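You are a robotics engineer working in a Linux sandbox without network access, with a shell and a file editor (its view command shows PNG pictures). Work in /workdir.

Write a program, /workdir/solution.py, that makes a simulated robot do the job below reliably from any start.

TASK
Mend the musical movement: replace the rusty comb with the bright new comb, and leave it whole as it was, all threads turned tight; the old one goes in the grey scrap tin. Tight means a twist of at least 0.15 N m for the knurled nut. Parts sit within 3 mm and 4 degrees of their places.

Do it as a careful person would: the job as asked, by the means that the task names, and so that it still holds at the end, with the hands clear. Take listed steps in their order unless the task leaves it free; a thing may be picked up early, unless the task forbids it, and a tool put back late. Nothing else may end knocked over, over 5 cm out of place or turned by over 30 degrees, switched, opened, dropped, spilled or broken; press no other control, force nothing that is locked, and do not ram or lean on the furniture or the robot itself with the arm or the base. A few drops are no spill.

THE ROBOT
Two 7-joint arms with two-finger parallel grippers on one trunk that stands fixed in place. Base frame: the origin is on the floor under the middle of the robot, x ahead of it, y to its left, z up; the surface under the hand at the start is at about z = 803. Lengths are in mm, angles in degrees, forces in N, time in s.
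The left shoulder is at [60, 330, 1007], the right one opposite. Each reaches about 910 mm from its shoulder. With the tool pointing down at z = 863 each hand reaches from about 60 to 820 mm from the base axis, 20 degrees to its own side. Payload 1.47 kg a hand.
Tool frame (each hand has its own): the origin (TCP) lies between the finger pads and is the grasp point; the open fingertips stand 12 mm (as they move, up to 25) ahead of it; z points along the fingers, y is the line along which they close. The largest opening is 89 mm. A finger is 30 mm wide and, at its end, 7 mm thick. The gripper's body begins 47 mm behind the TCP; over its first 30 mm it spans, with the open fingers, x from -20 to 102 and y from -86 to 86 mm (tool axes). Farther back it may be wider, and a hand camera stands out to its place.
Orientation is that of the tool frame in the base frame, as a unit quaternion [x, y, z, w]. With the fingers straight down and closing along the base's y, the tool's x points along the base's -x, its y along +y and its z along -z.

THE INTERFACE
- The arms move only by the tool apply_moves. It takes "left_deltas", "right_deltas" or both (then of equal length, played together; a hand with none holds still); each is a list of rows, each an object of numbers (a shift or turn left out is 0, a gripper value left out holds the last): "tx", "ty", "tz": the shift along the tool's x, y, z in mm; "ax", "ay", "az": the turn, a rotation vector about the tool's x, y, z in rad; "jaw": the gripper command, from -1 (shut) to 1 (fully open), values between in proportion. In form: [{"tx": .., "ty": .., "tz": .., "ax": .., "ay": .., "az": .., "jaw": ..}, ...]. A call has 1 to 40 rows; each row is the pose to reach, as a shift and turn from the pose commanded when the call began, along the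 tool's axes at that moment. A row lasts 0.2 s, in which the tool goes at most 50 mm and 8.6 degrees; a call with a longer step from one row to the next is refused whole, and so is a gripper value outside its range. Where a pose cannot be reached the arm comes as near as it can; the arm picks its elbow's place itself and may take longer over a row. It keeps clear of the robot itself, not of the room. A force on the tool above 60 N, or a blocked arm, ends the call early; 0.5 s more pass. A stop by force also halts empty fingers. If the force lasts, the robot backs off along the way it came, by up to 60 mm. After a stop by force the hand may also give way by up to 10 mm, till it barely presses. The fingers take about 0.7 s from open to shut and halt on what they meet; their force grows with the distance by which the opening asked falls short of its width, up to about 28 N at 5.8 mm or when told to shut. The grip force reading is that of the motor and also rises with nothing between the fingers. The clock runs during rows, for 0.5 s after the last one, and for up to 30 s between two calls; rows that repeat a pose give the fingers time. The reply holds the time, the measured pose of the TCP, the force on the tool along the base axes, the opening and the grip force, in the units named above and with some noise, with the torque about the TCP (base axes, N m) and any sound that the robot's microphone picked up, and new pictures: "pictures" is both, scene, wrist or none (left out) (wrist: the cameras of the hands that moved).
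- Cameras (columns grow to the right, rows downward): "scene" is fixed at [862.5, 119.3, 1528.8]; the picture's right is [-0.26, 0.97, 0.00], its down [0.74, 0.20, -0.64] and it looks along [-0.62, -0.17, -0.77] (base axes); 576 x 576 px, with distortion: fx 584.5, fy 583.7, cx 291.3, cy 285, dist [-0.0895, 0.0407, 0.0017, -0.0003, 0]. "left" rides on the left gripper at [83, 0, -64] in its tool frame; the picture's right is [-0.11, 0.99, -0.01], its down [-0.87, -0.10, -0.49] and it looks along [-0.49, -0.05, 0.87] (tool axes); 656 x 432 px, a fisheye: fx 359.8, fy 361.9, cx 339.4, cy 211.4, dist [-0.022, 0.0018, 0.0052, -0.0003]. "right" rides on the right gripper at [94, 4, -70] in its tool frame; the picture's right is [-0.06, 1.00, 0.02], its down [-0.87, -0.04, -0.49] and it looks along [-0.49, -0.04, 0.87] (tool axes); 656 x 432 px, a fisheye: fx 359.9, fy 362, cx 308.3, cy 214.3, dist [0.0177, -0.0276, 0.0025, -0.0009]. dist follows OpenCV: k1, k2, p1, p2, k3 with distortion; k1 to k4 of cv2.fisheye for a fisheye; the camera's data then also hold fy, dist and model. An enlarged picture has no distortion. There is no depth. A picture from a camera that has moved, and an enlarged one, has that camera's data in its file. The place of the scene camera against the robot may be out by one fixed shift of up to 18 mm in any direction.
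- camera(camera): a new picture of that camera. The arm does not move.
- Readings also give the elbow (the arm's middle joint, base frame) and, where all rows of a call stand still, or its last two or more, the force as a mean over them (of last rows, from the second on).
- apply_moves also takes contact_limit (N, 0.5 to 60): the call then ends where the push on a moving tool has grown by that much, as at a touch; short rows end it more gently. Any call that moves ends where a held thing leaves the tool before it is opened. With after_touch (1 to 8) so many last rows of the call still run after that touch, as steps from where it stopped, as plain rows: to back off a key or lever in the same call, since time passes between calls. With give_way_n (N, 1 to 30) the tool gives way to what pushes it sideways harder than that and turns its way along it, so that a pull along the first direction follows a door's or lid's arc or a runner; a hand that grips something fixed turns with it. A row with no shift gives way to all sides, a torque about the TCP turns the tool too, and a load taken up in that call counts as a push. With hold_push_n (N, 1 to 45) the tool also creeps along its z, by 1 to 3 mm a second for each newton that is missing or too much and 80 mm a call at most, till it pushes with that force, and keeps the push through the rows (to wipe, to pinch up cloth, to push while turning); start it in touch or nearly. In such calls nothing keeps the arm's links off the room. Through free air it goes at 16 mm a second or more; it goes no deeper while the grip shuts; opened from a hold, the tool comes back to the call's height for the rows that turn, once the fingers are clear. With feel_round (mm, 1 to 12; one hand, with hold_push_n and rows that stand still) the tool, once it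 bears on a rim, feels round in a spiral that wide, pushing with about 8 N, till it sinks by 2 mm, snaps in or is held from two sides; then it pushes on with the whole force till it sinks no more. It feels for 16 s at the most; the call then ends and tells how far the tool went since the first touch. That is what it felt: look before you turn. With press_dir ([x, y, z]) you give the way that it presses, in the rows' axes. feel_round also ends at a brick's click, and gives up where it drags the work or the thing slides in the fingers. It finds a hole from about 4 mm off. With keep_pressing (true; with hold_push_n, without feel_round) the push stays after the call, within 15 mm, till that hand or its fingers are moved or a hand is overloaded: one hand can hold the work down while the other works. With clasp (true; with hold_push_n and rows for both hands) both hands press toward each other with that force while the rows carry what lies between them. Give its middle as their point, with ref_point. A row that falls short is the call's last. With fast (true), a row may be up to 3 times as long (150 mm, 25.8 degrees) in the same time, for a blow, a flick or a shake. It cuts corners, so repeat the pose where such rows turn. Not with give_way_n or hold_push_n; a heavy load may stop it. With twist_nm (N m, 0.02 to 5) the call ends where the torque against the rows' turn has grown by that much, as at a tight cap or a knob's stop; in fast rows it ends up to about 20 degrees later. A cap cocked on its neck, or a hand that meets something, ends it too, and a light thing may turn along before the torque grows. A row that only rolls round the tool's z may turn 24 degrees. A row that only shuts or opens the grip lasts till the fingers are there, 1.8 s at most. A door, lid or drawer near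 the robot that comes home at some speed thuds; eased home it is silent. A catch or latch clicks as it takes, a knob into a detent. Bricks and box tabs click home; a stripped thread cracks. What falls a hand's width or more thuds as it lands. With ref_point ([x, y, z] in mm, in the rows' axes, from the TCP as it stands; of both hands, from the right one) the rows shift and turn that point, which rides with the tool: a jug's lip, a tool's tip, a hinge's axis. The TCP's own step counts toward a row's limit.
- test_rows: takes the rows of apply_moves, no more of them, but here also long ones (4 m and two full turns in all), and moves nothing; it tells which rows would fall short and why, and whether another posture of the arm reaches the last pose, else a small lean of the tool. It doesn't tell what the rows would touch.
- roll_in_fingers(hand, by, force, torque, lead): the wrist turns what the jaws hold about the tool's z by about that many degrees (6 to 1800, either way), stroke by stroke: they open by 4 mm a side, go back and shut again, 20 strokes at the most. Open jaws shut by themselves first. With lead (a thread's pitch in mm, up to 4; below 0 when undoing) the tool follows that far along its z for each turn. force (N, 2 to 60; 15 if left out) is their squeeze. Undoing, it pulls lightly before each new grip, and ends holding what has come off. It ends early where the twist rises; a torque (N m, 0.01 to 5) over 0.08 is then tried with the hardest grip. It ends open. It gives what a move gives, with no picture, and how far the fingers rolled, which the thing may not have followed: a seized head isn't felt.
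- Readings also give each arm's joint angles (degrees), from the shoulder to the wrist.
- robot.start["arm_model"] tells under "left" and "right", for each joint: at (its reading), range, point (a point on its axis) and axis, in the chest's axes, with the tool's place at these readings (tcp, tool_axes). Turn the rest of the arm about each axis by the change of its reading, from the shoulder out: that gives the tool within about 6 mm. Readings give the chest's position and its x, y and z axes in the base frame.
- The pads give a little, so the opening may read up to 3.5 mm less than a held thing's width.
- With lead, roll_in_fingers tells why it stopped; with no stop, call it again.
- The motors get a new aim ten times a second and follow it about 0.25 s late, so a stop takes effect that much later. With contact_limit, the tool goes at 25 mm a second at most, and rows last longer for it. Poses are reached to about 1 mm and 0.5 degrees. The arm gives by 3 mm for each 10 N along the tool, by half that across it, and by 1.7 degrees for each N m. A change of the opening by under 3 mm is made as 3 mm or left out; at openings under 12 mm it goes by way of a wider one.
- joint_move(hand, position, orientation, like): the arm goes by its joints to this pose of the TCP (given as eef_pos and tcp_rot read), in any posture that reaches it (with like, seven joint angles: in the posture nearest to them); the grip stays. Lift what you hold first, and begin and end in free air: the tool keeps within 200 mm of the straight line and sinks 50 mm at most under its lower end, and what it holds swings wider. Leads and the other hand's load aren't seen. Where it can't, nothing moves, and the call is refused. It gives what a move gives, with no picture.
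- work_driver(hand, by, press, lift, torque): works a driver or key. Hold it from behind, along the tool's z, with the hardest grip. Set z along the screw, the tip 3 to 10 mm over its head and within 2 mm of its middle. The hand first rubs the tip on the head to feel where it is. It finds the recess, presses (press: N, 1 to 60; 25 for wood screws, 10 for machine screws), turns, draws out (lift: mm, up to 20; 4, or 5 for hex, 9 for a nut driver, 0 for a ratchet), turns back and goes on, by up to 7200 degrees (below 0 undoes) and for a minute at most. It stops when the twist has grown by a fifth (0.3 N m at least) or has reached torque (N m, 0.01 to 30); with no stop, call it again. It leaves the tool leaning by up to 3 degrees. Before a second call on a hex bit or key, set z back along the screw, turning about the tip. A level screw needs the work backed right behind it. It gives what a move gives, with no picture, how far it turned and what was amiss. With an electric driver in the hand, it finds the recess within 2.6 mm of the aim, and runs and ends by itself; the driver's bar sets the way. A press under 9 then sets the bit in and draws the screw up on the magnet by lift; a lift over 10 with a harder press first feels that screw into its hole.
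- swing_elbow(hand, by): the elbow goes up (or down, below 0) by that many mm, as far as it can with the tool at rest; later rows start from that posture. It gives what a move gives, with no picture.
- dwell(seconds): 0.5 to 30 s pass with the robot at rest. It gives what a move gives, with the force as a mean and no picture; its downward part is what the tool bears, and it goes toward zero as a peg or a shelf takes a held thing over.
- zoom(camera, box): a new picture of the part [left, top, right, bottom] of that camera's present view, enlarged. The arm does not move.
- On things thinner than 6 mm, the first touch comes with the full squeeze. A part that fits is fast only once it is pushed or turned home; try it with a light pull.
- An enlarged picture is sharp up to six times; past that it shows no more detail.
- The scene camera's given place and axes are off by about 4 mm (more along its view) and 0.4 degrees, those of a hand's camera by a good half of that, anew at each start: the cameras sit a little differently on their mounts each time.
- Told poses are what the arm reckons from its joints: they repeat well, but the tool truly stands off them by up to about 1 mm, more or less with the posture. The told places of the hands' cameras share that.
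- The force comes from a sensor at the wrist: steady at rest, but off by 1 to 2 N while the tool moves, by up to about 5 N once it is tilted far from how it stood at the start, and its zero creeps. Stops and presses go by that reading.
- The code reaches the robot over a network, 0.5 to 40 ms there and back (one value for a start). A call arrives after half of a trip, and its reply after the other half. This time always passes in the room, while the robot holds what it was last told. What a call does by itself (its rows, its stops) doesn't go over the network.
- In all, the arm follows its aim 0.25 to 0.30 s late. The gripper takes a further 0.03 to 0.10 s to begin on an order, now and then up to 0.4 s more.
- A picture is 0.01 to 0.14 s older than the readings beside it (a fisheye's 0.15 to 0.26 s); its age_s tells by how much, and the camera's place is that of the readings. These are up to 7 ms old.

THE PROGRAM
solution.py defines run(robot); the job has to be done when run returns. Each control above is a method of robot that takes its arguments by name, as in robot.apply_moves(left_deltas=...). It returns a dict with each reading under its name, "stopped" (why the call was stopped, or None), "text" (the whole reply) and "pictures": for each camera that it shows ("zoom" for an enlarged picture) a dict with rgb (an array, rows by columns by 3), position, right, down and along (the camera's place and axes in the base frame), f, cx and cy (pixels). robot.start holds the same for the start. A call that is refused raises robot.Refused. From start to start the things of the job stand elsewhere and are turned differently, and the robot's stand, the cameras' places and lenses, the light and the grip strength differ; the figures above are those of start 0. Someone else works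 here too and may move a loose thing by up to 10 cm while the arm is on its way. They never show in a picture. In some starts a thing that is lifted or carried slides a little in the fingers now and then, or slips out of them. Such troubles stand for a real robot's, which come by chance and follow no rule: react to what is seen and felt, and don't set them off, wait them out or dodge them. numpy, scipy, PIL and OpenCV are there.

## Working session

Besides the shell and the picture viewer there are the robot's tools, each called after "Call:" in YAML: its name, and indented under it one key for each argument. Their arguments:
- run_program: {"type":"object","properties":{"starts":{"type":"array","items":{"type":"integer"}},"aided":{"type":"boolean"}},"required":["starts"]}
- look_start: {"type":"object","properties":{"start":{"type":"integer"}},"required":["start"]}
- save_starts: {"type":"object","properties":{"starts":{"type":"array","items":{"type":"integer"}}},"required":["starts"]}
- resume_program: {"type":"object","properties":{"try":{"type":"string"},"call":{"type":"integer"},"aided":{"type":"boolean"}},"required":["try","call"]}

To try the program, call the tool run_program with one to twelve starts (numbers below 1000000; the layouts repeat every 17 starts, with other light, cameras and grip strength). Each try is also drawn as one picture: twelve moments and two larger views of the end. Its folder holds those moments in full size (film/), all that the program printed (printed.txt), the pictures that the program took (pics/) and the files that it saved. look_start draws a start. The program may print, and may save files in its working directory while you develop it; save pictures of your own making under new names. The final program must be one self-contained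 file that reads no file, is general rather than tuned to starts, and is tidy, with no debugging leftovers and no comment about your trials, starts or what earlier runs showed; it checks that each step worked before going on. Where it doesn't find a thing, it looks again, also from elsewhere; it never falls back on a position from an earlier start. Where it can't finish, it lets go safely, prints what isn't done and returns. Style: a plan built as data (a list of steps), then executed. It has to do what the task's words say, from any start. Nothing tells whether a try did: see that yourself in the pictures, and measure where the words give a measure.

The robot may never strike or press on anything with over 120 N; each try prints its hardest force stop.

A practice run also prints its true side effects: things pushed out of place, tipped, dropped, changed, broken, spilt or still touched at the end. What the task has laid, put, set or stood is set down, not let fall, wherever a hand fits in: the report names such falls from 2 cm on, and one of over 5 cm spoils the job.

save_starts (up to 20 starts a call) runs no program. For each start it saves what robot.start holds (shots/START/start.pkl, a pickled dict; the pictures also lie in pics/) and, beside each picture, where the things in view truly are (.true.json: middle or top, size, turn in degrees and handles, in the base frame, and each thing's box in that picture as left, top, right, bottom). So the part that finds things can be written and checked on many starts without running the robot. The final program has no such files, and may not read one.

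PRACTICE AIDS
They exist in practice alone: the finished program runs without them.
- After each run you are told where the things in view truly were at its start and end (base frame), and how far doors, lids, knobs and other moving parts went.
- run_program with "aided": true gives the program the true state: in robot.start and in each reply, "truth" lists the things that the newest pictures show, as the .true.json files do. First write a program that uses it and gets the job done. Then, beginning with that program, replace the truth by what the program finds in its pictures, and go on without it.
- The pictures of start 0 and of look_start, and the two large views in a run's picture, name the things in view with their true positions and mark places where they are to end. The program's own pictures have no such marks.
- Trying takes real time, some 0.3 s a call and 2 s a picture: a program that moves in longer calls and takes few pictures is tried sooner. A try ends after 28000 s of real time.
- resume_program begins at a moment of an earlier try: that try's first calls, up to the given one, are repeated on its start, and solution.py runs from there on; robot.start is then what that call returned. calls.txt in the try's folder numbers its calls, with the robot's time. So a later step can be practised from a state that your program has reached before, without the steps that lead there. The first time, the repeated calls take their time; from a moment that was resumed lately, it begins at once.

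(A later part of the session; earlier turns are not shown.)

Call:
run_program:
  starts: [125,126,128,129,130,131,133,134,119,144,137,141]
  aided: true

```text
start 125: the program ran to its end; ended at 907 s after 465 calls; force stops 0; side effects: none; picture: runs/018_start125/film.png
truly, at the start (base frame, mm): bright new comb middle [373.0, 141.0, 803.0], turned -92.0 degrees; brass clamp bar middle [571.0, 115.0, 853.0], turned -158.0 degrees; clear dust cover middle [580.0, 92.0, 861.0], turned -158.0 degrees; knurled nut middle [596.0, 125.0, 865.0], turned -167.0 degrees; knurled nut middle [545.0, 105.0, 864.0], turned 68.0 degrees; rusty comb middle [574.0, 105.0, 843.0], turned -158.0 degrees; scrap tin top [385.0, 13.0, 801.0], turned 175.0 degrees; lighter trigger middle [437.0, -72.0, 827.0], slid to -0.0 (shut 0.0, open 3.0); long gas lighter middle [406.0, -79.0, 809.0], turned -168.0 degrees; grey scrap tin middle [385.0, 13.0, 808.0], turned 175.0 degrees; plant jug middle [605.0, -67.0, 857.0], turned -99.0 degrees; musical movement middle [580.0, 92.0, 832.0], turned -158.0 degrees; candle snuffer middle [475.0, -221.0, 816.0], turned -158.0 degrees; pillar candle middle [530.0, -296.0, 851.0], turned -155.0 degrees; music box crank middle [679.0, -208.0, 821.0], turned to -0.0 degrees (shut 0.0, open 360.0); music box lid middle [756.0, -120.0, 874.0], turned to -0.0 degrees (shut 0.0, open 100.0)
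truly, at the end (base frame, mm): bright new comb middle [570.0, 106.0, 843.0], turned -157.0 degrees; brass clamp bar middle [566.0, 115.0, 853.0], turned -157.0 degrees; clear dust cover middle [575.0, 94.0, 861.0], turned -157.0 degrees; knurled nut middle [591.0, 126.0, 863.0], turned 58.0 degrees; knurled nut middle [541.0, 105.0, 863.0], turned 162.0 degrees; rusty comb middle [381.0, 15.0, 807.0], turned -5.0 degrees; scrap tin top [385.0, 13.0, 801.0], turned 175.0 degrees; pillar candle middle [442.0, -428.0, 832.0], turned -133.0 degrees; pillar candle middle [530.0, -296.0, 851.0], turned -155.0 degrees; candle snuffer middle [475.0, -221.0, 816.0], turned -158.0 degrees
truly, parts that move: lighter trigger slides from 0 (shut) to 3 (open) mm: -0 at the start, -0 to -0 on the way, -0 at the end; music box crank turns from 0 (shut) to 360 (open) degrees: -0 at the start, -0 to -0 on the way, -0 at the end; music box lid turns from 0 (shut) to 100 (open) degrees: -0 at the start, -0 to -0 on the way, -0 at the end; typewriter space bar slides from 0 (shut) to 10 (open) mm: -0 at the start, -0 to -0 on the way, -0 at the end
The movement is mended.

start 126: the program ran to its end; ended at 463 s after 243 calls; force stops 0; side effects: rusty comb is still touched; picture: runs/018_start126/film.png
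truly, at the start (base frame, mm): bright new comb middle [508.0, -32.0, 806.0], turned -118.0 degrees; brass clamp bar middle [643.0, 77.0, 856.0], turned -113.0 degrees; clear dust cover middle [665.0, 67.0, 865.0], turned -113.0 degrees; knurled nut middle [654.0, 102.0, 867.0], turned -180.0 degrees; knurled nut middle [633.0, 52.0, 867.0], turned -113.0 degrees; rusty comb middle [652.0, 73.0, 846.0], turned -113.0 degrees; scrap tin top [587.0, -126.0, 804.0], turned 46.0 degrees; grey scrap tin middle [587.0, -126.0, 811.0], turned 46.0 degrees; musical movement middle [665.0, 67.0, 836.0], turned -113.0 degrees; lighter trigger middle [722.0, -191.0, 831.0], slid to -0.0 (shut 0.0, open 3.0)
truly, at the end (base frame, mm): bright new comb middle [508.0, -32.0, 806.0], turned -118.0 degrees; brass clamp bar middle [553.0, 47.0, 804.0], turned 56.0 degrees; clear dust cover middle [780.0, 295.0, 843.0], turned -125.0 degrees; knurled nut middle [679.0, 211.0, 807.0], turned 122.0 degrees; knurled nut middle [469.0, -101.0, 807.0], turned 176.0 degrees; rusty comb middle [613.0, -37.0, 880.0], turned -125.0 degrees; scrap tin top [587.0, -126.0, 804.0], turned 46.0 degrees; grey scrap tin middle [587.0, -126.0, 811.0], turned 46.0 degrees; musical movement middle [664.0, 67.0, 836.0], turned -112.0 degrees; lighter trigger middle [722.0, -191.0, 831.0], slid to -0.0 (shut 0.0, open 3.0); long gas lighter middle [701.0, -214.0, 813.0], turned -132.0 degrees; plant jug middle [832.0, -46.0, 861.0], turned -82.0 degrees; candle snuffer middle [820.0, -236.0, 820.0], turned -144.0 degrees; music box crank middle [929.0, 51.0, 825.0], turned to -0.0 degrees (shut 0.0, open 360.0); pillar candle middle [978.0, -252.0, 849.0], turned -122.0 degrees
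truly, parts that move: lighter trigger slides from 0 (shut) to 3 (open) mm: -0 at the start, -0 to -0 on the way, -0 at the end; music box crank turns from 0 (shut) to 360 (open) degrees: -0 at the start, -0 to -0 on the way, -0 at the end; music box lid turns from 0 (shut) to 100 (open) degrees: -0 at the start, -0 to -0 on the way, -0 at the end; typewriter stop key slides from 0 (shut) to 12 (open) mm: -0 at the start, -0 to -0 on the way, -0 at the end; typewriter comma key slides from 0 (shut) to 12 (open) mm: -0 at the start, -0 to -0 on the way, -0 at the end; typewriter M key slides from 0 (shut) to 12 (open) mm: -0 at the start, -0 to -0 on the way, -0 at the end; typewriter L key slides from 0 (shut) to 12 (open) mm: -0 at the start, -0 to -0 on the way, -0 at the end
put the rusty comb in the tin: the left arm was stopped: the arm fell short
put the rusty comb in the tin: the left arm was stopped: the arm fell short
put the rusty comb in the tin: the left arm was stopped: the arm fell short
let go: no place for the rusty comb is within reach
let go: no place for the rusty comb is within reach
let go: no place for the rusty comb is within reach
Not done: put the rusty comb in the tin; fit the new comb; put the clamp bar back; put the second nut on its stud; tighten the second nut; put the first nut on its stud; tighten the first nut; put the cover back; take the hands away

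start 128: the program ran to its end; ended at 858 s after 460 calls; force stops 0; side effects: none; picture: runs/018_start128/film.png
truly, at the start (base frame, mm): bright new comb middle [327.0, 55.0, 808.0], turned 160.0 degrees; brass clamp bar middle [553.0, 13.0, 855.0], turned -174.0 degrees; clear dust cover middle [556.0, -10.0, 864.0], turned -174.0 degrees; knurled nut middle [579.0, 16.0, 865.0], turned -174.0 degrees; knurled nut middle [527.0, 10.0, 866.0], turned -14.0 degrees; rusty comb middle [554.0, 3.0, 846.0], turned -174.0 degrees; scrap tin top [347.0, -52.0, 806.0], turned 179.0 degrees; lighter trigger middle [383.0, -181.0, 832.0], slid to -0.0 (shut 0.0, open 3.0); long gas lighter middle [351.0, -182.0, 814.0], turned -178.0 degrees; candle snuffer middle [369.0, -256.0, 820.0], turned 177.0 degrees; pillar candle middle [365.0, -352.0, 849.0], turned -158.0 degrees; plant jug middle [551.0, -213.0, 862.0], turned -105.0 degrees; grey scrap tin middle [347.0, -52.0, 812.0], turned 179.0 degrees; musical movement middle [556.0, -10.0, 836.0], turned -174.0 degrees; pillar candle middle [336.0, -447.0, 835.0], turned 158.0 degrees; music box crank middle [606.0, -287.0, 826.0], turned to -0.0 degrees (shut 0.0, open 360.0)
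truly, at the end (base frame, mm): bright new comb middle [551.0, 6.0, 846.0], turned -174.0 degrees; brass clamp bar middle [550.0, 16.0, 855.0], turned -174.0 degrees; clear dust cover middle [552.0, -8.0, 864.0], turned -174.0 degrees; knurled nut middle [577.0, 18.0, 865.0], turned -92.0 degrees; knurled nut middle [525.0, 12.0, 865.0], turned -28.0 degrees; rusty comb middle [348.0, -51.0, 811.0], turned 179.0 degrees; scrap tin top [347.0, -52.0, 806.0], turned 179.0 degrees; pillar candle middle [365.0, -352.0, 849.0], turned -158.0 degrees; pillar candle middle [336.0, -447.0, 835.0], turned 158.0 degrees; candle snuffer middle [369.0, -256.0, 820.0], turned 177.0 degrees; lighter trigger middle [383.0, -181.0, 832.0], slid to -0.0 (shut 0.0, open 3.0); long gas lighter middle [351.0, -182.0, 814.0], turned -178.0 degrees; plant jug middle [551.0, -213.0, 862.0], turned -105.0 degrees
truly, parts that move: lighter trigger slides from 0 (shut) to 3 (open) mm: -0 at the start, -0 to -0 on the way, -0 at the end; music box crank turns from 0 (shut) to 360 (open) degrees: -0 at the start, -0 to -0 on the way, -0 at the end; music box lid turns from 0 (shut) to 100 (open) degrees: -0 at the start, -0 to -0 on the way, -0 at the end; typewriter 0 key slides from 0 (shut) to 11 (open) mm: -0 at the start, -0 to -0 on the way, -0 at the end; typewriter P key slides from 0 (shut) to 11 (open) mm: -0 at the start, -0 to -0 on the way, -0 at the end; typewriter O key slides from 0 (shut) to 11 (open) mm: -0 at the start, -0 to -0 on the way, -0 at the end
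The movement is mended.

start 129: the program ran to its end; ended at 576 s after 303 calls; force stops 0; side effects: none; picture: runs/018_start129/film.png
truly, at the start (base frame, mm): bright new comb middle [413.0, -7.0, 805.0], turned 157.0 degrees; brass clamp bar middle [563.0, -53.0, 853.0], turned 165.0 degrees; clear dust cover middle [557.0, -76.0, 861.0], turned 165.0 degrees; knurled nut middle [588.0, -60.0, 864.0], turned -91.0 degrees; knurled nut middle [537.0, -47.0, 864.0], turned -33.0 degrees; rusty comb middle [560.0, -63.0, 843.0], turned 165.0 degrees; scrap tin top [362.0, -106.0, 803.0], turned 169.0 degrees; lighter trigger middle [381.0, -238.0, 830.0], slid to -0.0 (shut 0.0, open 3.0); long gas lighter middle [351.0, -228.0, 812.0], turned 162.0 degrees; plant jug middle [546.0, -282.0, 860.0], turned -108.0 degrees; grey scrap tin middle [362.0, -106.0, 810.0], turned 169.0 degrees; candle snuffer middle [358.0, -334.0, 819.0], turned 162.0 degrees; musical movement middle [557.0, -76.0, 833.0], turned 165.0 degrees; pillar candle middle [407.0, -431.0, 850.0], turned 144.0 degrees; music box crank middle [589.0, -438.0, 824.0], turned to -0.0 degrees (shut 0.0, open 360.0); music box lid middle [695.0, -381.0, 879.0], turned to -0.0 degrees (shut 0.0, open 100.0)
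truly, at the end (base frame, mm): bright new comb middle [413.0, -7.0, 805.0], turned 157.0 degrees; brass clamp bar middle [677.0, -211.0, 803.0], turned -170.0 degrees; clear dust cover middle [749.0, -121.0, 840.0], turned 165.0 degrees; knurled nut middle [318.0, 17.0, 806.0], turned 118.0 degrees; knurled nut middle [648.0, -8.0, 806.0], turned -159.0 degrees; rusty comb middle [517.0, -55.0, 844.0], turned 164.0 degrees; scrap tin top [362.0, -106.0, 803.0], turned 169.0 degrees; pillar candle middle [407.0, -431.0, 850.0], turned 144.0 degrees; pillar candle middle [284.0, -477.0, 834.0], turned 132.0 degrees; candle snuffer middle [358.0, -334.0, 819.0], turned 162.0 degrees; lighter trigger middle [381.0, -238.0, 830.0], slid to -0.0 (shut 0.0, open 3.0); long gas lighter middle [351.0, -228.0, 812.0], turned 162.0 degrees; plant jug middle [546.0, -282.0, 860.0], turned -108.0 degrees; music box crank middle [589.0, -438.0, 824.0], turned to -0.0 degrees (shut 0.0, open 360.0)
truly, parts that move: lighter trigger slides from 0 (shut) to 3 (open) mm: -0 at the start, -0 to -0 on the way, -0 at the end; music box crank turns from 0 (shut) to 360 (open) degrees: -0 at the start, -0 to -0 on the way, -0 at the end; music box lid turns from 0 (shut) to 100 (open) degrees: -0 at the start, -0 to -0 on the way, -0 at the end; typewriter stop key slides from 0 (shut) to 11 (open) mm: -0 at the start, -0 to -0 on the way, -0 at the end; typewriter comma key slides from 0 (shut) to 11 (open) mm: -0 at the start, -0 to -0 on the way, -0 at the end; typewriter L key slides from 0 (shut) to 11 (open) mm: -0 at the start, -0 to -0 on the way, -0 at the end; typewriter M key slides from 0 (shut) to 11 (open) mm: -0 at the start, -0 to -0 on the way, -0 at the end; typewriter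 P key slides from 0 (shut) to 11 (open) mm: -0 at the start, -0 to -0 on the way, -0 at the end
put the rusty comb in the tin: the rusty comb slipped out of the fingers
put the rusty comb in the tin: the rusty comb is not seen under the fingers
put the rusty comb in the tin: the rusty comb is not seen under the fingers
Not done: put the rusty comb in the tin; fit the new comb; put the clamp bar back; put the second nut on its stud; tighten the second nut; put the first nut on its stud; tighten the first nut; put the cover back; take the hands away

start 130: the program ran to its end; ended at 855 s after 460 calls; force stops 0; side effects: none; picture: runs/018_start130/film.png
truly, at the start (base frame, mm): bright new comb middle [384.0, 65.0, 800.0], turned -129.0 degrees; brass clamp bar middle [566.0, -21.0, 849.0], turned -167.0 degrees; clear dust cover middle [571.0, -44.0, 857.0], turned -167.0 degrees; knurled nut middle [591.0, -15.0, 860.0], turned 79.0 degrees; knurled nut middle [540.0, -27.0, 860.0], turned -21.0 degrees; rusty comb middle [568.0, -30.0, 839.0], turned -167.0 degrees; scrap tin top [371.0, -43.0, 799.0], turned 163.0 degrees; lighter trigger middle [390.0, -149.0, 825.0], slid to -0.0 (shut 0.0, open 3.0); long gas lighter middle [359.0, -143.0, 807.0], turned 169.0 degrees; grey scrap tin middle [371.0, -43.0, 805.0], turned 163.0 degrees; plant jug middle [575.0, -209.0, 855.0], turned -106.0 degrees; candle snuffer middle [378.0, -333.0, 813.0], turned -157.0 degrees; musical movement middle [571.0, -44.0, 829.0], turned -167.0 degrees; pillar candle middle [395.0, -433.0, 842.0], turned 151.0 degrees
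truly, at the end (base frame, mm): bright new comb middle [566.0, -32.0, 839.0], turned -167.0 degrees; brass clamp bar middle [565.0, -21.0, 849.0], turned -167.0 degrees; clear dust cover middle [570.0, -45.0, 857.0], turned -167.0 degrees; knurled nut middle [591.0, -16.0, 859.0], turned -61.0 degrees; knurled nut middle [539.0, -28.0, 859.0], turned -89.0 degrees; rusty comb middle [366.0, -39.0, 804.0], turned 166.0 degrees; scrap tin top [371.0, -43.0, 799.0], turned 163.0 degrees; pillar candle middle [395.0, -433.0, 842.0], turned 151.0 degrees; pillar candle middle [330.0, -486.0, 828.0], turned -156.0 degrees; candle snuffer middle [378.0, -333.0, 813.0], turned -157.0 degrees; lighter trigger middle [390.0, -149.0, 825.0], slid to -0.0 (shut 0.0, open 3.0)
truly, parts that move: lighter trigger slides from 0 (shut) to 3 (open) mm: -0 at the start, -0 to -0 on the way, -0 at the end; music box crank turns from 0 (shut) to 360 (open) degrees: -0 at the start, -0 to -0 on the way, -0 at the end; music box lid turns from 0 (shut) to 100 (open) degrees: -0 at the start, -0 to -0 on the way, -0 at the end; typewriter carriage slides from 0 (shut) to 145 (open) mm: 0 at the start, 0 to 0 on the way, 0 at the end; typewriter 0 key slides from 0 (shut) to 12 (open) mm: -0 at the start, -0 to -0 on the way, -0 at the end; typewriter P key slides from 0 (shut) to 12 (open) mm: -0 at the start, -0 to -0 on the way, -0 at the end
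The movement is mended.

start 131: the program ran to its end; ended at 532 s after 294 calls; force stops 0; side effects: none; picture: runs/018_start131/film.png
truly, at the start (base frame, mm): bright new comb middle [492.0, -64.0, 797.0], turned -96.0 degrees; brass clamp bar middle [662.0, 114.0, 845.0], turned -116.0 degrees; clear dust cover middle [683.0, 104.0, 854.0], turned -116.0 degrees; knurled nut middle [674.0, 138.0, 857.0], turned -100.0 degrees; knurled nut middle [650.0, 90.0, 856.0], turned 100.0 degrees; rusty comb middle [671.0, 110.0, 836.0], turned -116.0 degrees; scrap tin top [597.0, -114.0, 795.0], turned -131.0 degrees; grey scrap tin middle [597.0, -114.0, 801.0], turned -131.0 degrees; lighter trigger middle [701.0, -137.0, 821.0], slid to -0.0 (shut 0.0, open 3.0); long gas lighter middle [682.0, -162.0, 803.0], turned -127.0 degrees; musical movement middle [683.0, 104.0, 825.0], turned -116.0 degrees
truly, at the end (base frame, mm): bright new comb middle [492.0, -64.0, 797.0], turned -96.0 degrees; brass clamp bar middle [551.0, 13.0, 795.0], turned 148.0 degrees; clear dust cover middle [841.0, 247.0, 832.0], turned -69.0 degrees; knurled nut middle [565.0, 84.0, 798.0], turned 129.0 degrees; knurled nut middle [707.0, 265.0, 798.0], turned 5.0 degrees; rusty comb middle [597.0, 133.0, 797.0], turned -116.0 degrees; scrap tin top [597.0, -114.0, 795.0], turned -131.0 degrees
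truly, parts that move: lighter trigger slides from 0 (shut) to 3 (open) mm: -0 at the start, -0 to -0 on the way, -0 at the end; music box lid turns from 0 (shut) to 100 (open) degrees: -0 at the start, -0 to -0 on the way, -0 at the end; music box crank turns from 0 (shut) to 360 (open) degrees: -0 at the start, -0 to -0 on the way, -0 at the end; typewriter stop key slides from 0 (shut) to 12 (open) mm: -0 at the start, -0 to -0 on the way, -0 at the end; typewriter L key slides from 0 (shut) to 12 (open) mm: -0 at the start, -0 to -0 on the way, -0 at the end; typewriter comma key slides from 0 (shut) to 12 (open) mm: -0 at the start, -0 to -0 on the way, -0 at the end
put the rusty comb in the tin: the scrap tin is not seen under the hand
put the rusty comb in the tin: the scrap tin is not seen under the hand
put the rusty comb in the tin: the scrap tin is not seen under the hand
Not done: put the rusty comb in the tin; fit the new comb; put the clamp bar back; put the second nut on its stud; tighten the second nut; put the first nut on its stud; tighten the first nut; put the cover back; take the hands away

start 133: the program ran to its end; ended at 882 s after 496 calls; force stops 0; side effects: none; picture: runs/018_start133/film.png
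truly, at the start (base frame, mm): bright new comb middle [367.0, 65.0, 803.0], turned 149.0 degrees; brass clamp bar middle [591.0, -31.0, 851.0], turned 164.0 degrees; clear dust cover middle [584.0, -53.0, 859.0], turned 164.0 degrees; knurled nut middle [616.0, -38.0, 862.0], turned -169.0 degrees; knurled nut middle [566.0, -24.0, 861.0], turned -66.0 degrees; rusty comb middle [588.0, -40.0, 841.0], turned 164.0 degrees; scrap tin top [388.0, -46.0, 801.0], turned -180.0 degrees; lighter trigger middle [384.0, -215.0, 828.0], slid to -0.0 (shut 0.0, open 3.0); long gas lighter middle [353.0, -209.0, 809.0], turned 168.0 degrees; grey scrap tin middle [388.0, -46.0, 807.0], turned -180.0 degrees; candle snuffer middle [388.0, -306.0, 814.0], turned 177.0 degrees; plant jug middle [591.0, -226.0, 858.0], turned -68.0 degrees; pillar candle middle [412.0, -407.0, 847.0], turned 145.0 degrees; musical movement middle [584.0, -53.0, 831.0], turned 164.0 degrees; music box crank middle [603.0, -278.0, 822.0], turned to -0.0 degrees (shut 0.0, open 360.0); pillar candle middle [297.0, -511.0, 831.0], turned 156.0 degrees
truly, at the end (base frame, mm): bright new comb middle [587.0, -41.0, 841.0], turned 164.0 degrees; brass clamp bar middle [591.0, -31.0, 850.0], turned 165.0 degrees; clear dust cover middle [584.0, -54.0, 859.0], turned 164.0 degrees; knurled nut middle [616.0, -38.0, 861.0], turned 43.0 degrees; knurled nut middle [565.0, -24.0, 861.0], turned 76.0 degrees; rusty comb middle [387.0, -47.0, 807.0], turned -180.0 degrees; scrap tin top [388.0, -47.0, 801.0], turned -180.0 degrees; pillar candle middle [412.0, -407.0, 847.0], turned 145.0 degrees; pillar candle middle [297.0, -511.0, 831.0], turned 156.0 degrees; candle snuffer middle [388.0, -306.0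, 814.0], turned 177.0 degrees; lighter trigger middle [384.0, -215.0, 828.0], slid to -0.0 (shut 0.0, open 3.0); long gas lighter middle [353.0, -209.0, 809.0], turned 168.0 degrees
truly, parts that move: lighter trigger slides from 0 (shut) to 3 (open) mm: -0 at the start, -0 to -0 on the way, -0 at the end; music box crank turns from 0 (shut) to 360 (open) degrees: -0 at the start, -0 to -0 on the way, -0 at the end; music box lid turns from 0 (shut) to 100 (open) degrees: -0 at the start, -0 to -0 on the way, -0 at the end; typewriter stop key slides from 0 (shut) to 12 (open) mm: -0 at the start, -0 to -0 on the way, -0 at the end; typewriter P key slides from 0 (shut) to 12 (open) mm: -0 at the start, -0 to -0 on the way, -0 at the end; typewriter L key slides from 0 (shut) to 12 (open) mm: -0 at the start, -0 to -0 on the way, -0 at the end; typewriter comma key slides from 0 (shut) to 12 (open) mm: -0 at the start, -0 to -0 on the way, -0 at the end; typewriter 0 key slides from 0 (shut) to 12 (open) mm: -0 at the start, -0 to -0 on the way, -0 at the end
put the rusty comb in the tin: the scrap tin is not seen under the hand
put the rusty comb in the tin: the scrap tin is not seen under the hand
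The movement is mended.

start 134: the program ran to its end; ended at 891 s after 487 calls; force stops 0; side effects: none; picture: runs/018_start134/film.png
truly, at the start (base frame, mm): bright new comb middle [378.0, 29.0, 810.0], turned -30.0 degrees; brass clamp bar middle [598.0, -38.0, 857.0], turned -176.0 degrees; clear dust cover middle [600.0, -61.0, 865.0], turned -176.0 degrees; knurled nut middle [624.0, -36.0, 867.0], turned -176.0 degrees; knurled nut middle [572.0, -40.0, 867.0], turned -176.0 degrees; rusty comb middle [599.0, -48.0, 848.0], turned -176.0 degrees; scrap tin top [392.0, -99.0, 808.0], turned 174.0 degrees; lighter trigger middle [418.0, -237.0, 834.0], slid to -0.0 (shut 0.0, open 3.0); plant jug middle [597.0, -268.0, 864.0], turned -58.0 degrees; long gas lighter middle [387.0, -239.0, 816.0], turned -177.0 degrees; grey scrap tin middle [392.0, -99.0, 815.0], turned 174.0 degrees; candle snuffer middle [405.0, -337.0, 823.0], turned 159.0 degrees; musical movement middle [600.0, -61.0, 837.0], turned -176.0 degrees; music box crank middle [647.0, -364.0, 829.0], turned to -0.0 degrees (shut 0.0, open 360.0); pillar candle middle [485.0, -484.0, 851.0], turned 110.0 degrees; music box lid middle [770.0, -364.0, 885.0], turned to -0.0 degrees (shut 0.0, open 100.0)
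truly, at the end (base frame, mm): bright new comb middle [596.0, -48.0, 848.0], turned -175.0 degrees; brass clamp bar middle [595.0, -39.0, 857.0], turned -175.0 degrees; clear dust cover middle [597.0, -63.0, 865.0], turned -174.0 degrees; knurled nut middle [621.0, -37.0, 867.0], turned -179.0 degrees; knurled nut middle [569.0, -42.0, 867.0], turned 127.0 degrees; rusty comb middle [391.0, -104.0, 813.0], turned 174.0 degrees; scrap tin top [392.0, -99.0, 808.0], turned 174.0 degrees; pillar candle middle [269.0, -523.0, 837.0], turned 137.0 degrees; pillar candle middle [485.0, -484.0, 851.0], turned 110.0 degrees; candle snuffer middle [405.0, -337.0, 823.0], turned 159.0 degrees; lighter trigger middle [418.0, -237.0, 834.0], slid to -0.0 (shut 0.0, open 3.0); long gas lighter middle [387.0, -239.0, 816.0], turned -177.0 degrees; plant jug middle [597.0, -268.0, 864.0], turned -58.0 degrees
truly, parts that move: lighter trigger slides from 0 (shut) to 3 (open) mm: -0 at the start, -0 to -0 on the way, -0 at the end; music box crank turns from 0 (shut) to 360 (open) degrees: -0 at the start, -0 to -0 on the way, -0 at the end; music box lid turns from 0 (shut) to 100 (open) degrees: -0 at the start, -0 to -0 on the way, -0 at the end; typewriter stop key slides from 0 (shut) to 12 (open) mm: -0 at the start, -0 to -0 on the way, -0 at the end; typewriter comma key slides from 0 (shut) to 12 (open) mm: -0 at the start, -0 to -0 on the way, -0 at the end; typewriter space bar slides from 0 (shut) to 10 (open) mm: -0 at the start, -0 to -0 on the way, -0 at the end; typewriter X key slides from 0 (shut) to 12 (open) mm: -0 at the start, -0 to -0 on the way, -0 at the end; typewriter C key slides from 0 (shut) to 12 (open) mm: -0 at the start, -0 to -0 on the way,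 -0 at the end
The movement is mended.

start 119: the program ran to its end; ended at 822 s after 434 calls; force stops 0; side effects: none; picture: runs/018_start119/film.png
truly, at the start (base frame, mm): bright new comb middle [331.0, -24.0, 808.0], turned -134.0 degrees; brass clamp bar middle [527.0, 48.0, 857.0], turned -136.0 degrees; clear dust cover middle [543.0, 31.0, 865.0], turned -136.0 degrees; knurled nut middle [546.0, 66.0, 867.0], turned -136.0 degrees; knurled nut middle [508.0, 29.0, 867.0], turned -136.0 degrees; rusty comb middle [534.0, 41.0, 847.0], turned -136.0 degrees; scrap tin top [407.0, -115.0, 807.0], turned -156.0 degrees; musical movement middle [543.0, 31.0, 837.0], turned -136.0 degrees; grey scrap tin middle [407.0, -115.0, 814.0], turned -156.0 degrees; lighter trigger middle [528.0, -201.0, 833.0], slid to -0.0 (shut 0.0, open 3.0); long gas lighter middle [507.0, -224.0, 815.0], turned -132.0 degrees; candle snuffer middle [593.0, -287.0, 821.0], turned -123.0 degrees
truly, at the end (base frame, mm): bright new comb middle [529.0, 40.0, 847.0], turned -136.0 degrees; brass clamp bar middle [522.0, 48.0, 857.0], turned -136.0 degrees; clear dust cover middle [539.0, 31.0, 865.0], turned -136.0 degrees; knurled nut middle [542.0, 66.0, 867.0], turned 152.0 degrees; knurled nut middle [503.0, 30.0, 867.0], turned 153.0 degrees; rusty comb middle [407.0, -118.0, 812.0], turned -156.0 degrees; scrap tin top [408.0, -115.0, 807.0], turned -156.0 degrees; pillar candle middle [617.0, -389.0, 840.0], turned -149.0 degrees
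truly, parts that move: lighter trigger slides from 0 (shut) to 3 (open) mm: -0 at the start, -0 to -0 on the way, -0 at the end; music box crank turns from 0 (shut) to 360 (open) degrees: -0 at the start, -0 to -0 on the way, -0 at the end; music box lid turns from 0 (shut) to 100 (open) degrees: -0 at the start, -0 to -0 on the way, -0 at the end; typewriter stop key slides from 0 (shut) to 12 (open) mm: -0 at the start, -0 to -0 on the way, -0 at the end; typewriter L key slides from 0 (shut) to 12 (open) mm: -0 at the start, -0 to -0 on the way, -0 at the end; typewriter comma key slides from 0 (shut) to 12 (open) mm: -0 at the start, -0 to -0 on the way, -0 at the end; typewriter P key slides from 0 (shut) to 12 (open) mm: -0 at the start, -0 to -0 on the way, -0 at the end
The movement is mended.

start 144: the program ran to its end; ended at 811 s after 441 calls; force stops 0; side effects: none; picture: runs/018_start144/film.png
truly, at the start (base frame, mm): bright new comb middle [448.0, 48.0, 813.0], turned 7.0 degrees; brass clamp bar middle [675.0, 58.0, 862.0], turned -156.0 degrees; clear dust cover middle [685.0, 36.0, 871.0], turned -156.0 degrees; knurled nut middle [700.0, 69.0, 873.0], turned -156.0 degrees; knurled nut middle [651.0, 47.0, 873.0], turned 174.0 degrees; rusty comb middle [679.0, 49.0, 853.0], turned -156.0 degrees; scrap tin top [506.0, -73.0, 811.0], turned -171.0 degrees; lighter trigger middle [521.0, -193.0, 837.0], slid to -0.0 (shut 0.0, open 3.0); grey scrap tin middle [506.0, -73.0, 818.0], turned -171.0 degrees; long gas lighter middle [489.0, -198.0, 819.0], turned -170.0 degrees
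truly, at the end (base frame, mm): bright new comb middle [668.0, 54.0, 853.0], turned -156.0 degrees; brass clamp bar middle [664.0, 63.0, 862.0], turned -156.0 degrees; clear dust cover middle [898.0, 35.0, 849.0], turned -156.0 degrees; knurled nut middle [689.0, 74.0, 873.0], turned 102.0 degrees; knurled nut middle [639.0, 52.0, 873.0], turned -121.0 degrees; rusty comb middle [510.0, -77.0, 817.0], turned -171.0 degrees; scrap tin top [506.0, -73.0, 811.0], turned -171.0 degrees; lighter trigger middle [521.0, -193.0, 837.0], slid to -0.0 (shut 0.0, open 3.0)
truly, parts that move: lighter trigger slides from 0 (shut) to 3 (open) mm: -0 at the start, -0 to -0 on the way, -0 at the end; music box crank turns from 0 (shut) to 360 (open) degrees: -0 at the start, -0 to -0 on the way, -0 at the end; music box lid turns from 0 (shut) to 100 (open) degrees: -0 at the start, -0 to -0 on the way, -0 at the end; typewriter space bar slides from 0 (shut) to 10 (open) mm: -0 at the start, -0 to -0 on the way, -0 at the end
put the cover back: the cover is out of reach
put the cover back: the cover is out of reach
put the cover back: the cover is out of reach
Not done: put the cover back; take the hands away

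start 137: the program ran to its end; ended at 854 s after 468 calls; force stops 0; side effects: none; picture: runs/018_start137/film.png
truly, at the start (base frame, mm): bright new comb middle [590.0, -138.0, 806.0], turned 130.0 degrees; brass clamp bar middle [597.0, 102.0, 856.0], turned -78.0 degrees; clear dust cover middle [621.0, 107.0, 865.0], turned -78.0 degrees; knurled nut middle [591.0, 129.0, 867.0], turned -78.0 degrees; knurled nut middle [603.0, 75.0, 868.0], turned -1.0 degrees; rusty comb middle [607.0, 104.0, 846.0], turned -78.0 degrees; scrap tin top [683.0, -64.0, 804.0], turned -80.0 degrees; musical movement middle [621.0, 107.0, 836.0], turned -78.0 degrees
truly, at the end (base frame, mm): bright new comb middle [605.0, 104.0, 846.0], turned -78.0 degrees; brass clamp bar middle [595.0, 103.0, 856.0], turned -78.0 degrees; clear dust cover middle [618.0, 108.0, 865.0], turned -78.0 degrees; knurled nut middle [589.0, 129.0, 867.0], turned -26.0 degrees; knurled nut middle [601.0, 75.0, 867.0], turned 5.0 degrees; rusty comb middle [685.0, -63.0, 810.0], turned -80.0 degrees; scrap tin top [683.0, -64.0, 804.0], turned -80.0 degrees
truly, parts that move: music box lid turns from 0 (shut) to 100 (open) degrees: -0 at the start, -0 to -0 on the way, -0 at the end; lighter trigger slides from 0 (shut) to 3 (open) mm: -0 at the start, -0 to -0 on the way, -0 at the end; music box crank turns from 0 (shut) to 360 (open) degrees: -0 at the start, -0 to -0 on the way, -0 at the end; typewriter P key slides from 0 (shut) to 11 (open) mm: -0 at the start, -0 to -0 on the way, -0 at the end; typewriter 0 key slides from 0 (shut) to 11 (open) mm: -0 at the start, -0 to -0 on the way, -0 at the end; typewriter stop key slides from 0 (shut) to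 11 (open) mm: -0 at the start, -0 to -0 on the way, -0 at the end; typewriter L key slides from 0 (shut) to 11 (open) mm: -0 at the start, -0 to -0 on the way, -0 at the end
The movement is mended.

start 141: the program ran to its end; ended at 935 s after 504 calls; force stops 0; side effects: none; picture: runs/018_start141/film.png
truly, at the start (base frame, mm): bright new comb middle [559.0, 122.0, 812.0], turned -136.0 degrees; brass clamp bar middle [596.0, 23.0, 862.0], turned -135.0 degrees; clear dust cover middle [614.0, 6.0, 870.0], turned -135.0 degrees; knurled nut middle [615.0, 43.0, 872.0], turned -135.0 degrees; knurled nut middle [577.0, 4.0, 873.0], turned 69.0 degrees; rusty comb middle [604.0, 16.0, 852.0], turned -135.0 degrees; scrap tin top [469.0, -141.0, 810.0], turned 133.0 degrees; grey scrap tin middle [469.0, -141.0, 817.0], turned 133.0 degrees; lighter trigger middle [575.0, -235.0, 837.0], slid to -0.0 (shut 0.0, open 3.0); long gas lighter middle [554.0, -259.0, 818.0], turned -131.0 degrees; musical movement middle [614.0, 6.0, 841.0], turned -135.0 degrees
truly, at the end (base frame, mm): bright new comb middle [599.0, 18.0, 852.0], turned -134.0 degrees; brass clamp bar middle [591.0, 25.0, 862.0], turned -134.0 degrees; clear dust cover middle [608.0, 9.0, 870.0], turned -134.0 degrees; knurled nut middle [610.0, 45.0, 872.0], turned -118.0 degrees; knurled nut middle [572.0, 6.0, 872.0], turned 142.0 degrees; rusty comb middle [472.0, -139.0, 816.0], turned -47.0 degrees; scrap tin top [469.0, -141.0, 810.0], turned 133.0 degrees
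truly, parts that move: lighter trigger slides from 0 (shut) to 3 (open) mm: -0 at the start, -0 to -0 on the way, -0 at the end; music box lid turns from 0 (shut) to 100 (open) degrees: -0 at the start, -0 to -0 on the way, -0 at the end; music box crank turns from 0 (shut) to 360 (open) degrees: -0 at the start, -0 to -0 on the way, -0 at the end; typewriter stop key slides from 0 (shut) to 11 (open) mm: -0 at the start, -0 to -0 on the way, -0 at the end; typewriter comma key slides from 0 (shut) to 11 (open) mm: -0 at the start, -0 to -0 on the way, -0 at the end; typewriter M key slides from 0 (shut) to 11 (open) mm: -0 at the start, -0 to -0 on the way, -0 at the end; typewriter L key slides from 0 (shut) to 11 (open) mm: -0 at the start, -0 to -0 on the way, -0 at the end; typewriter K key slides from 0 (shut) to 11 (open) mm: -0 at the start, -0 to -0 on the way, -0 at the end
The movement is mended.
```

```bash
cd /workdir; wc -l dev/parts/*; ls runs | tail -30
```

```text
   91 dev/parts/10_geometry.py
  163 dev/parts/30_camera.py
  184 dev/parts/35_arm.py
  102 dev/parts/40_things.py
   86 dev/parts/50_table.py
  230 dev/parts/60_bench.py
   58 dev/parts/70_reach.py
  399 dev/parts/80_mender.py
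   48 dev/parts/90_plan.py
 1361 total
011_start114
011_start115
011_start116
011_start117
011_start118
012_start0
013_start0
014_start0
015_start0
016_start0
017_start120
017_start121
017_start122
017_start123
017_start124
017_start127
017_start132
017_start135
018_start119
018_start125
018_start126
018_start128
018_start129
018_start130
018_start131
018_start133
018_start134
018_start137
018_start141
018_start144
```

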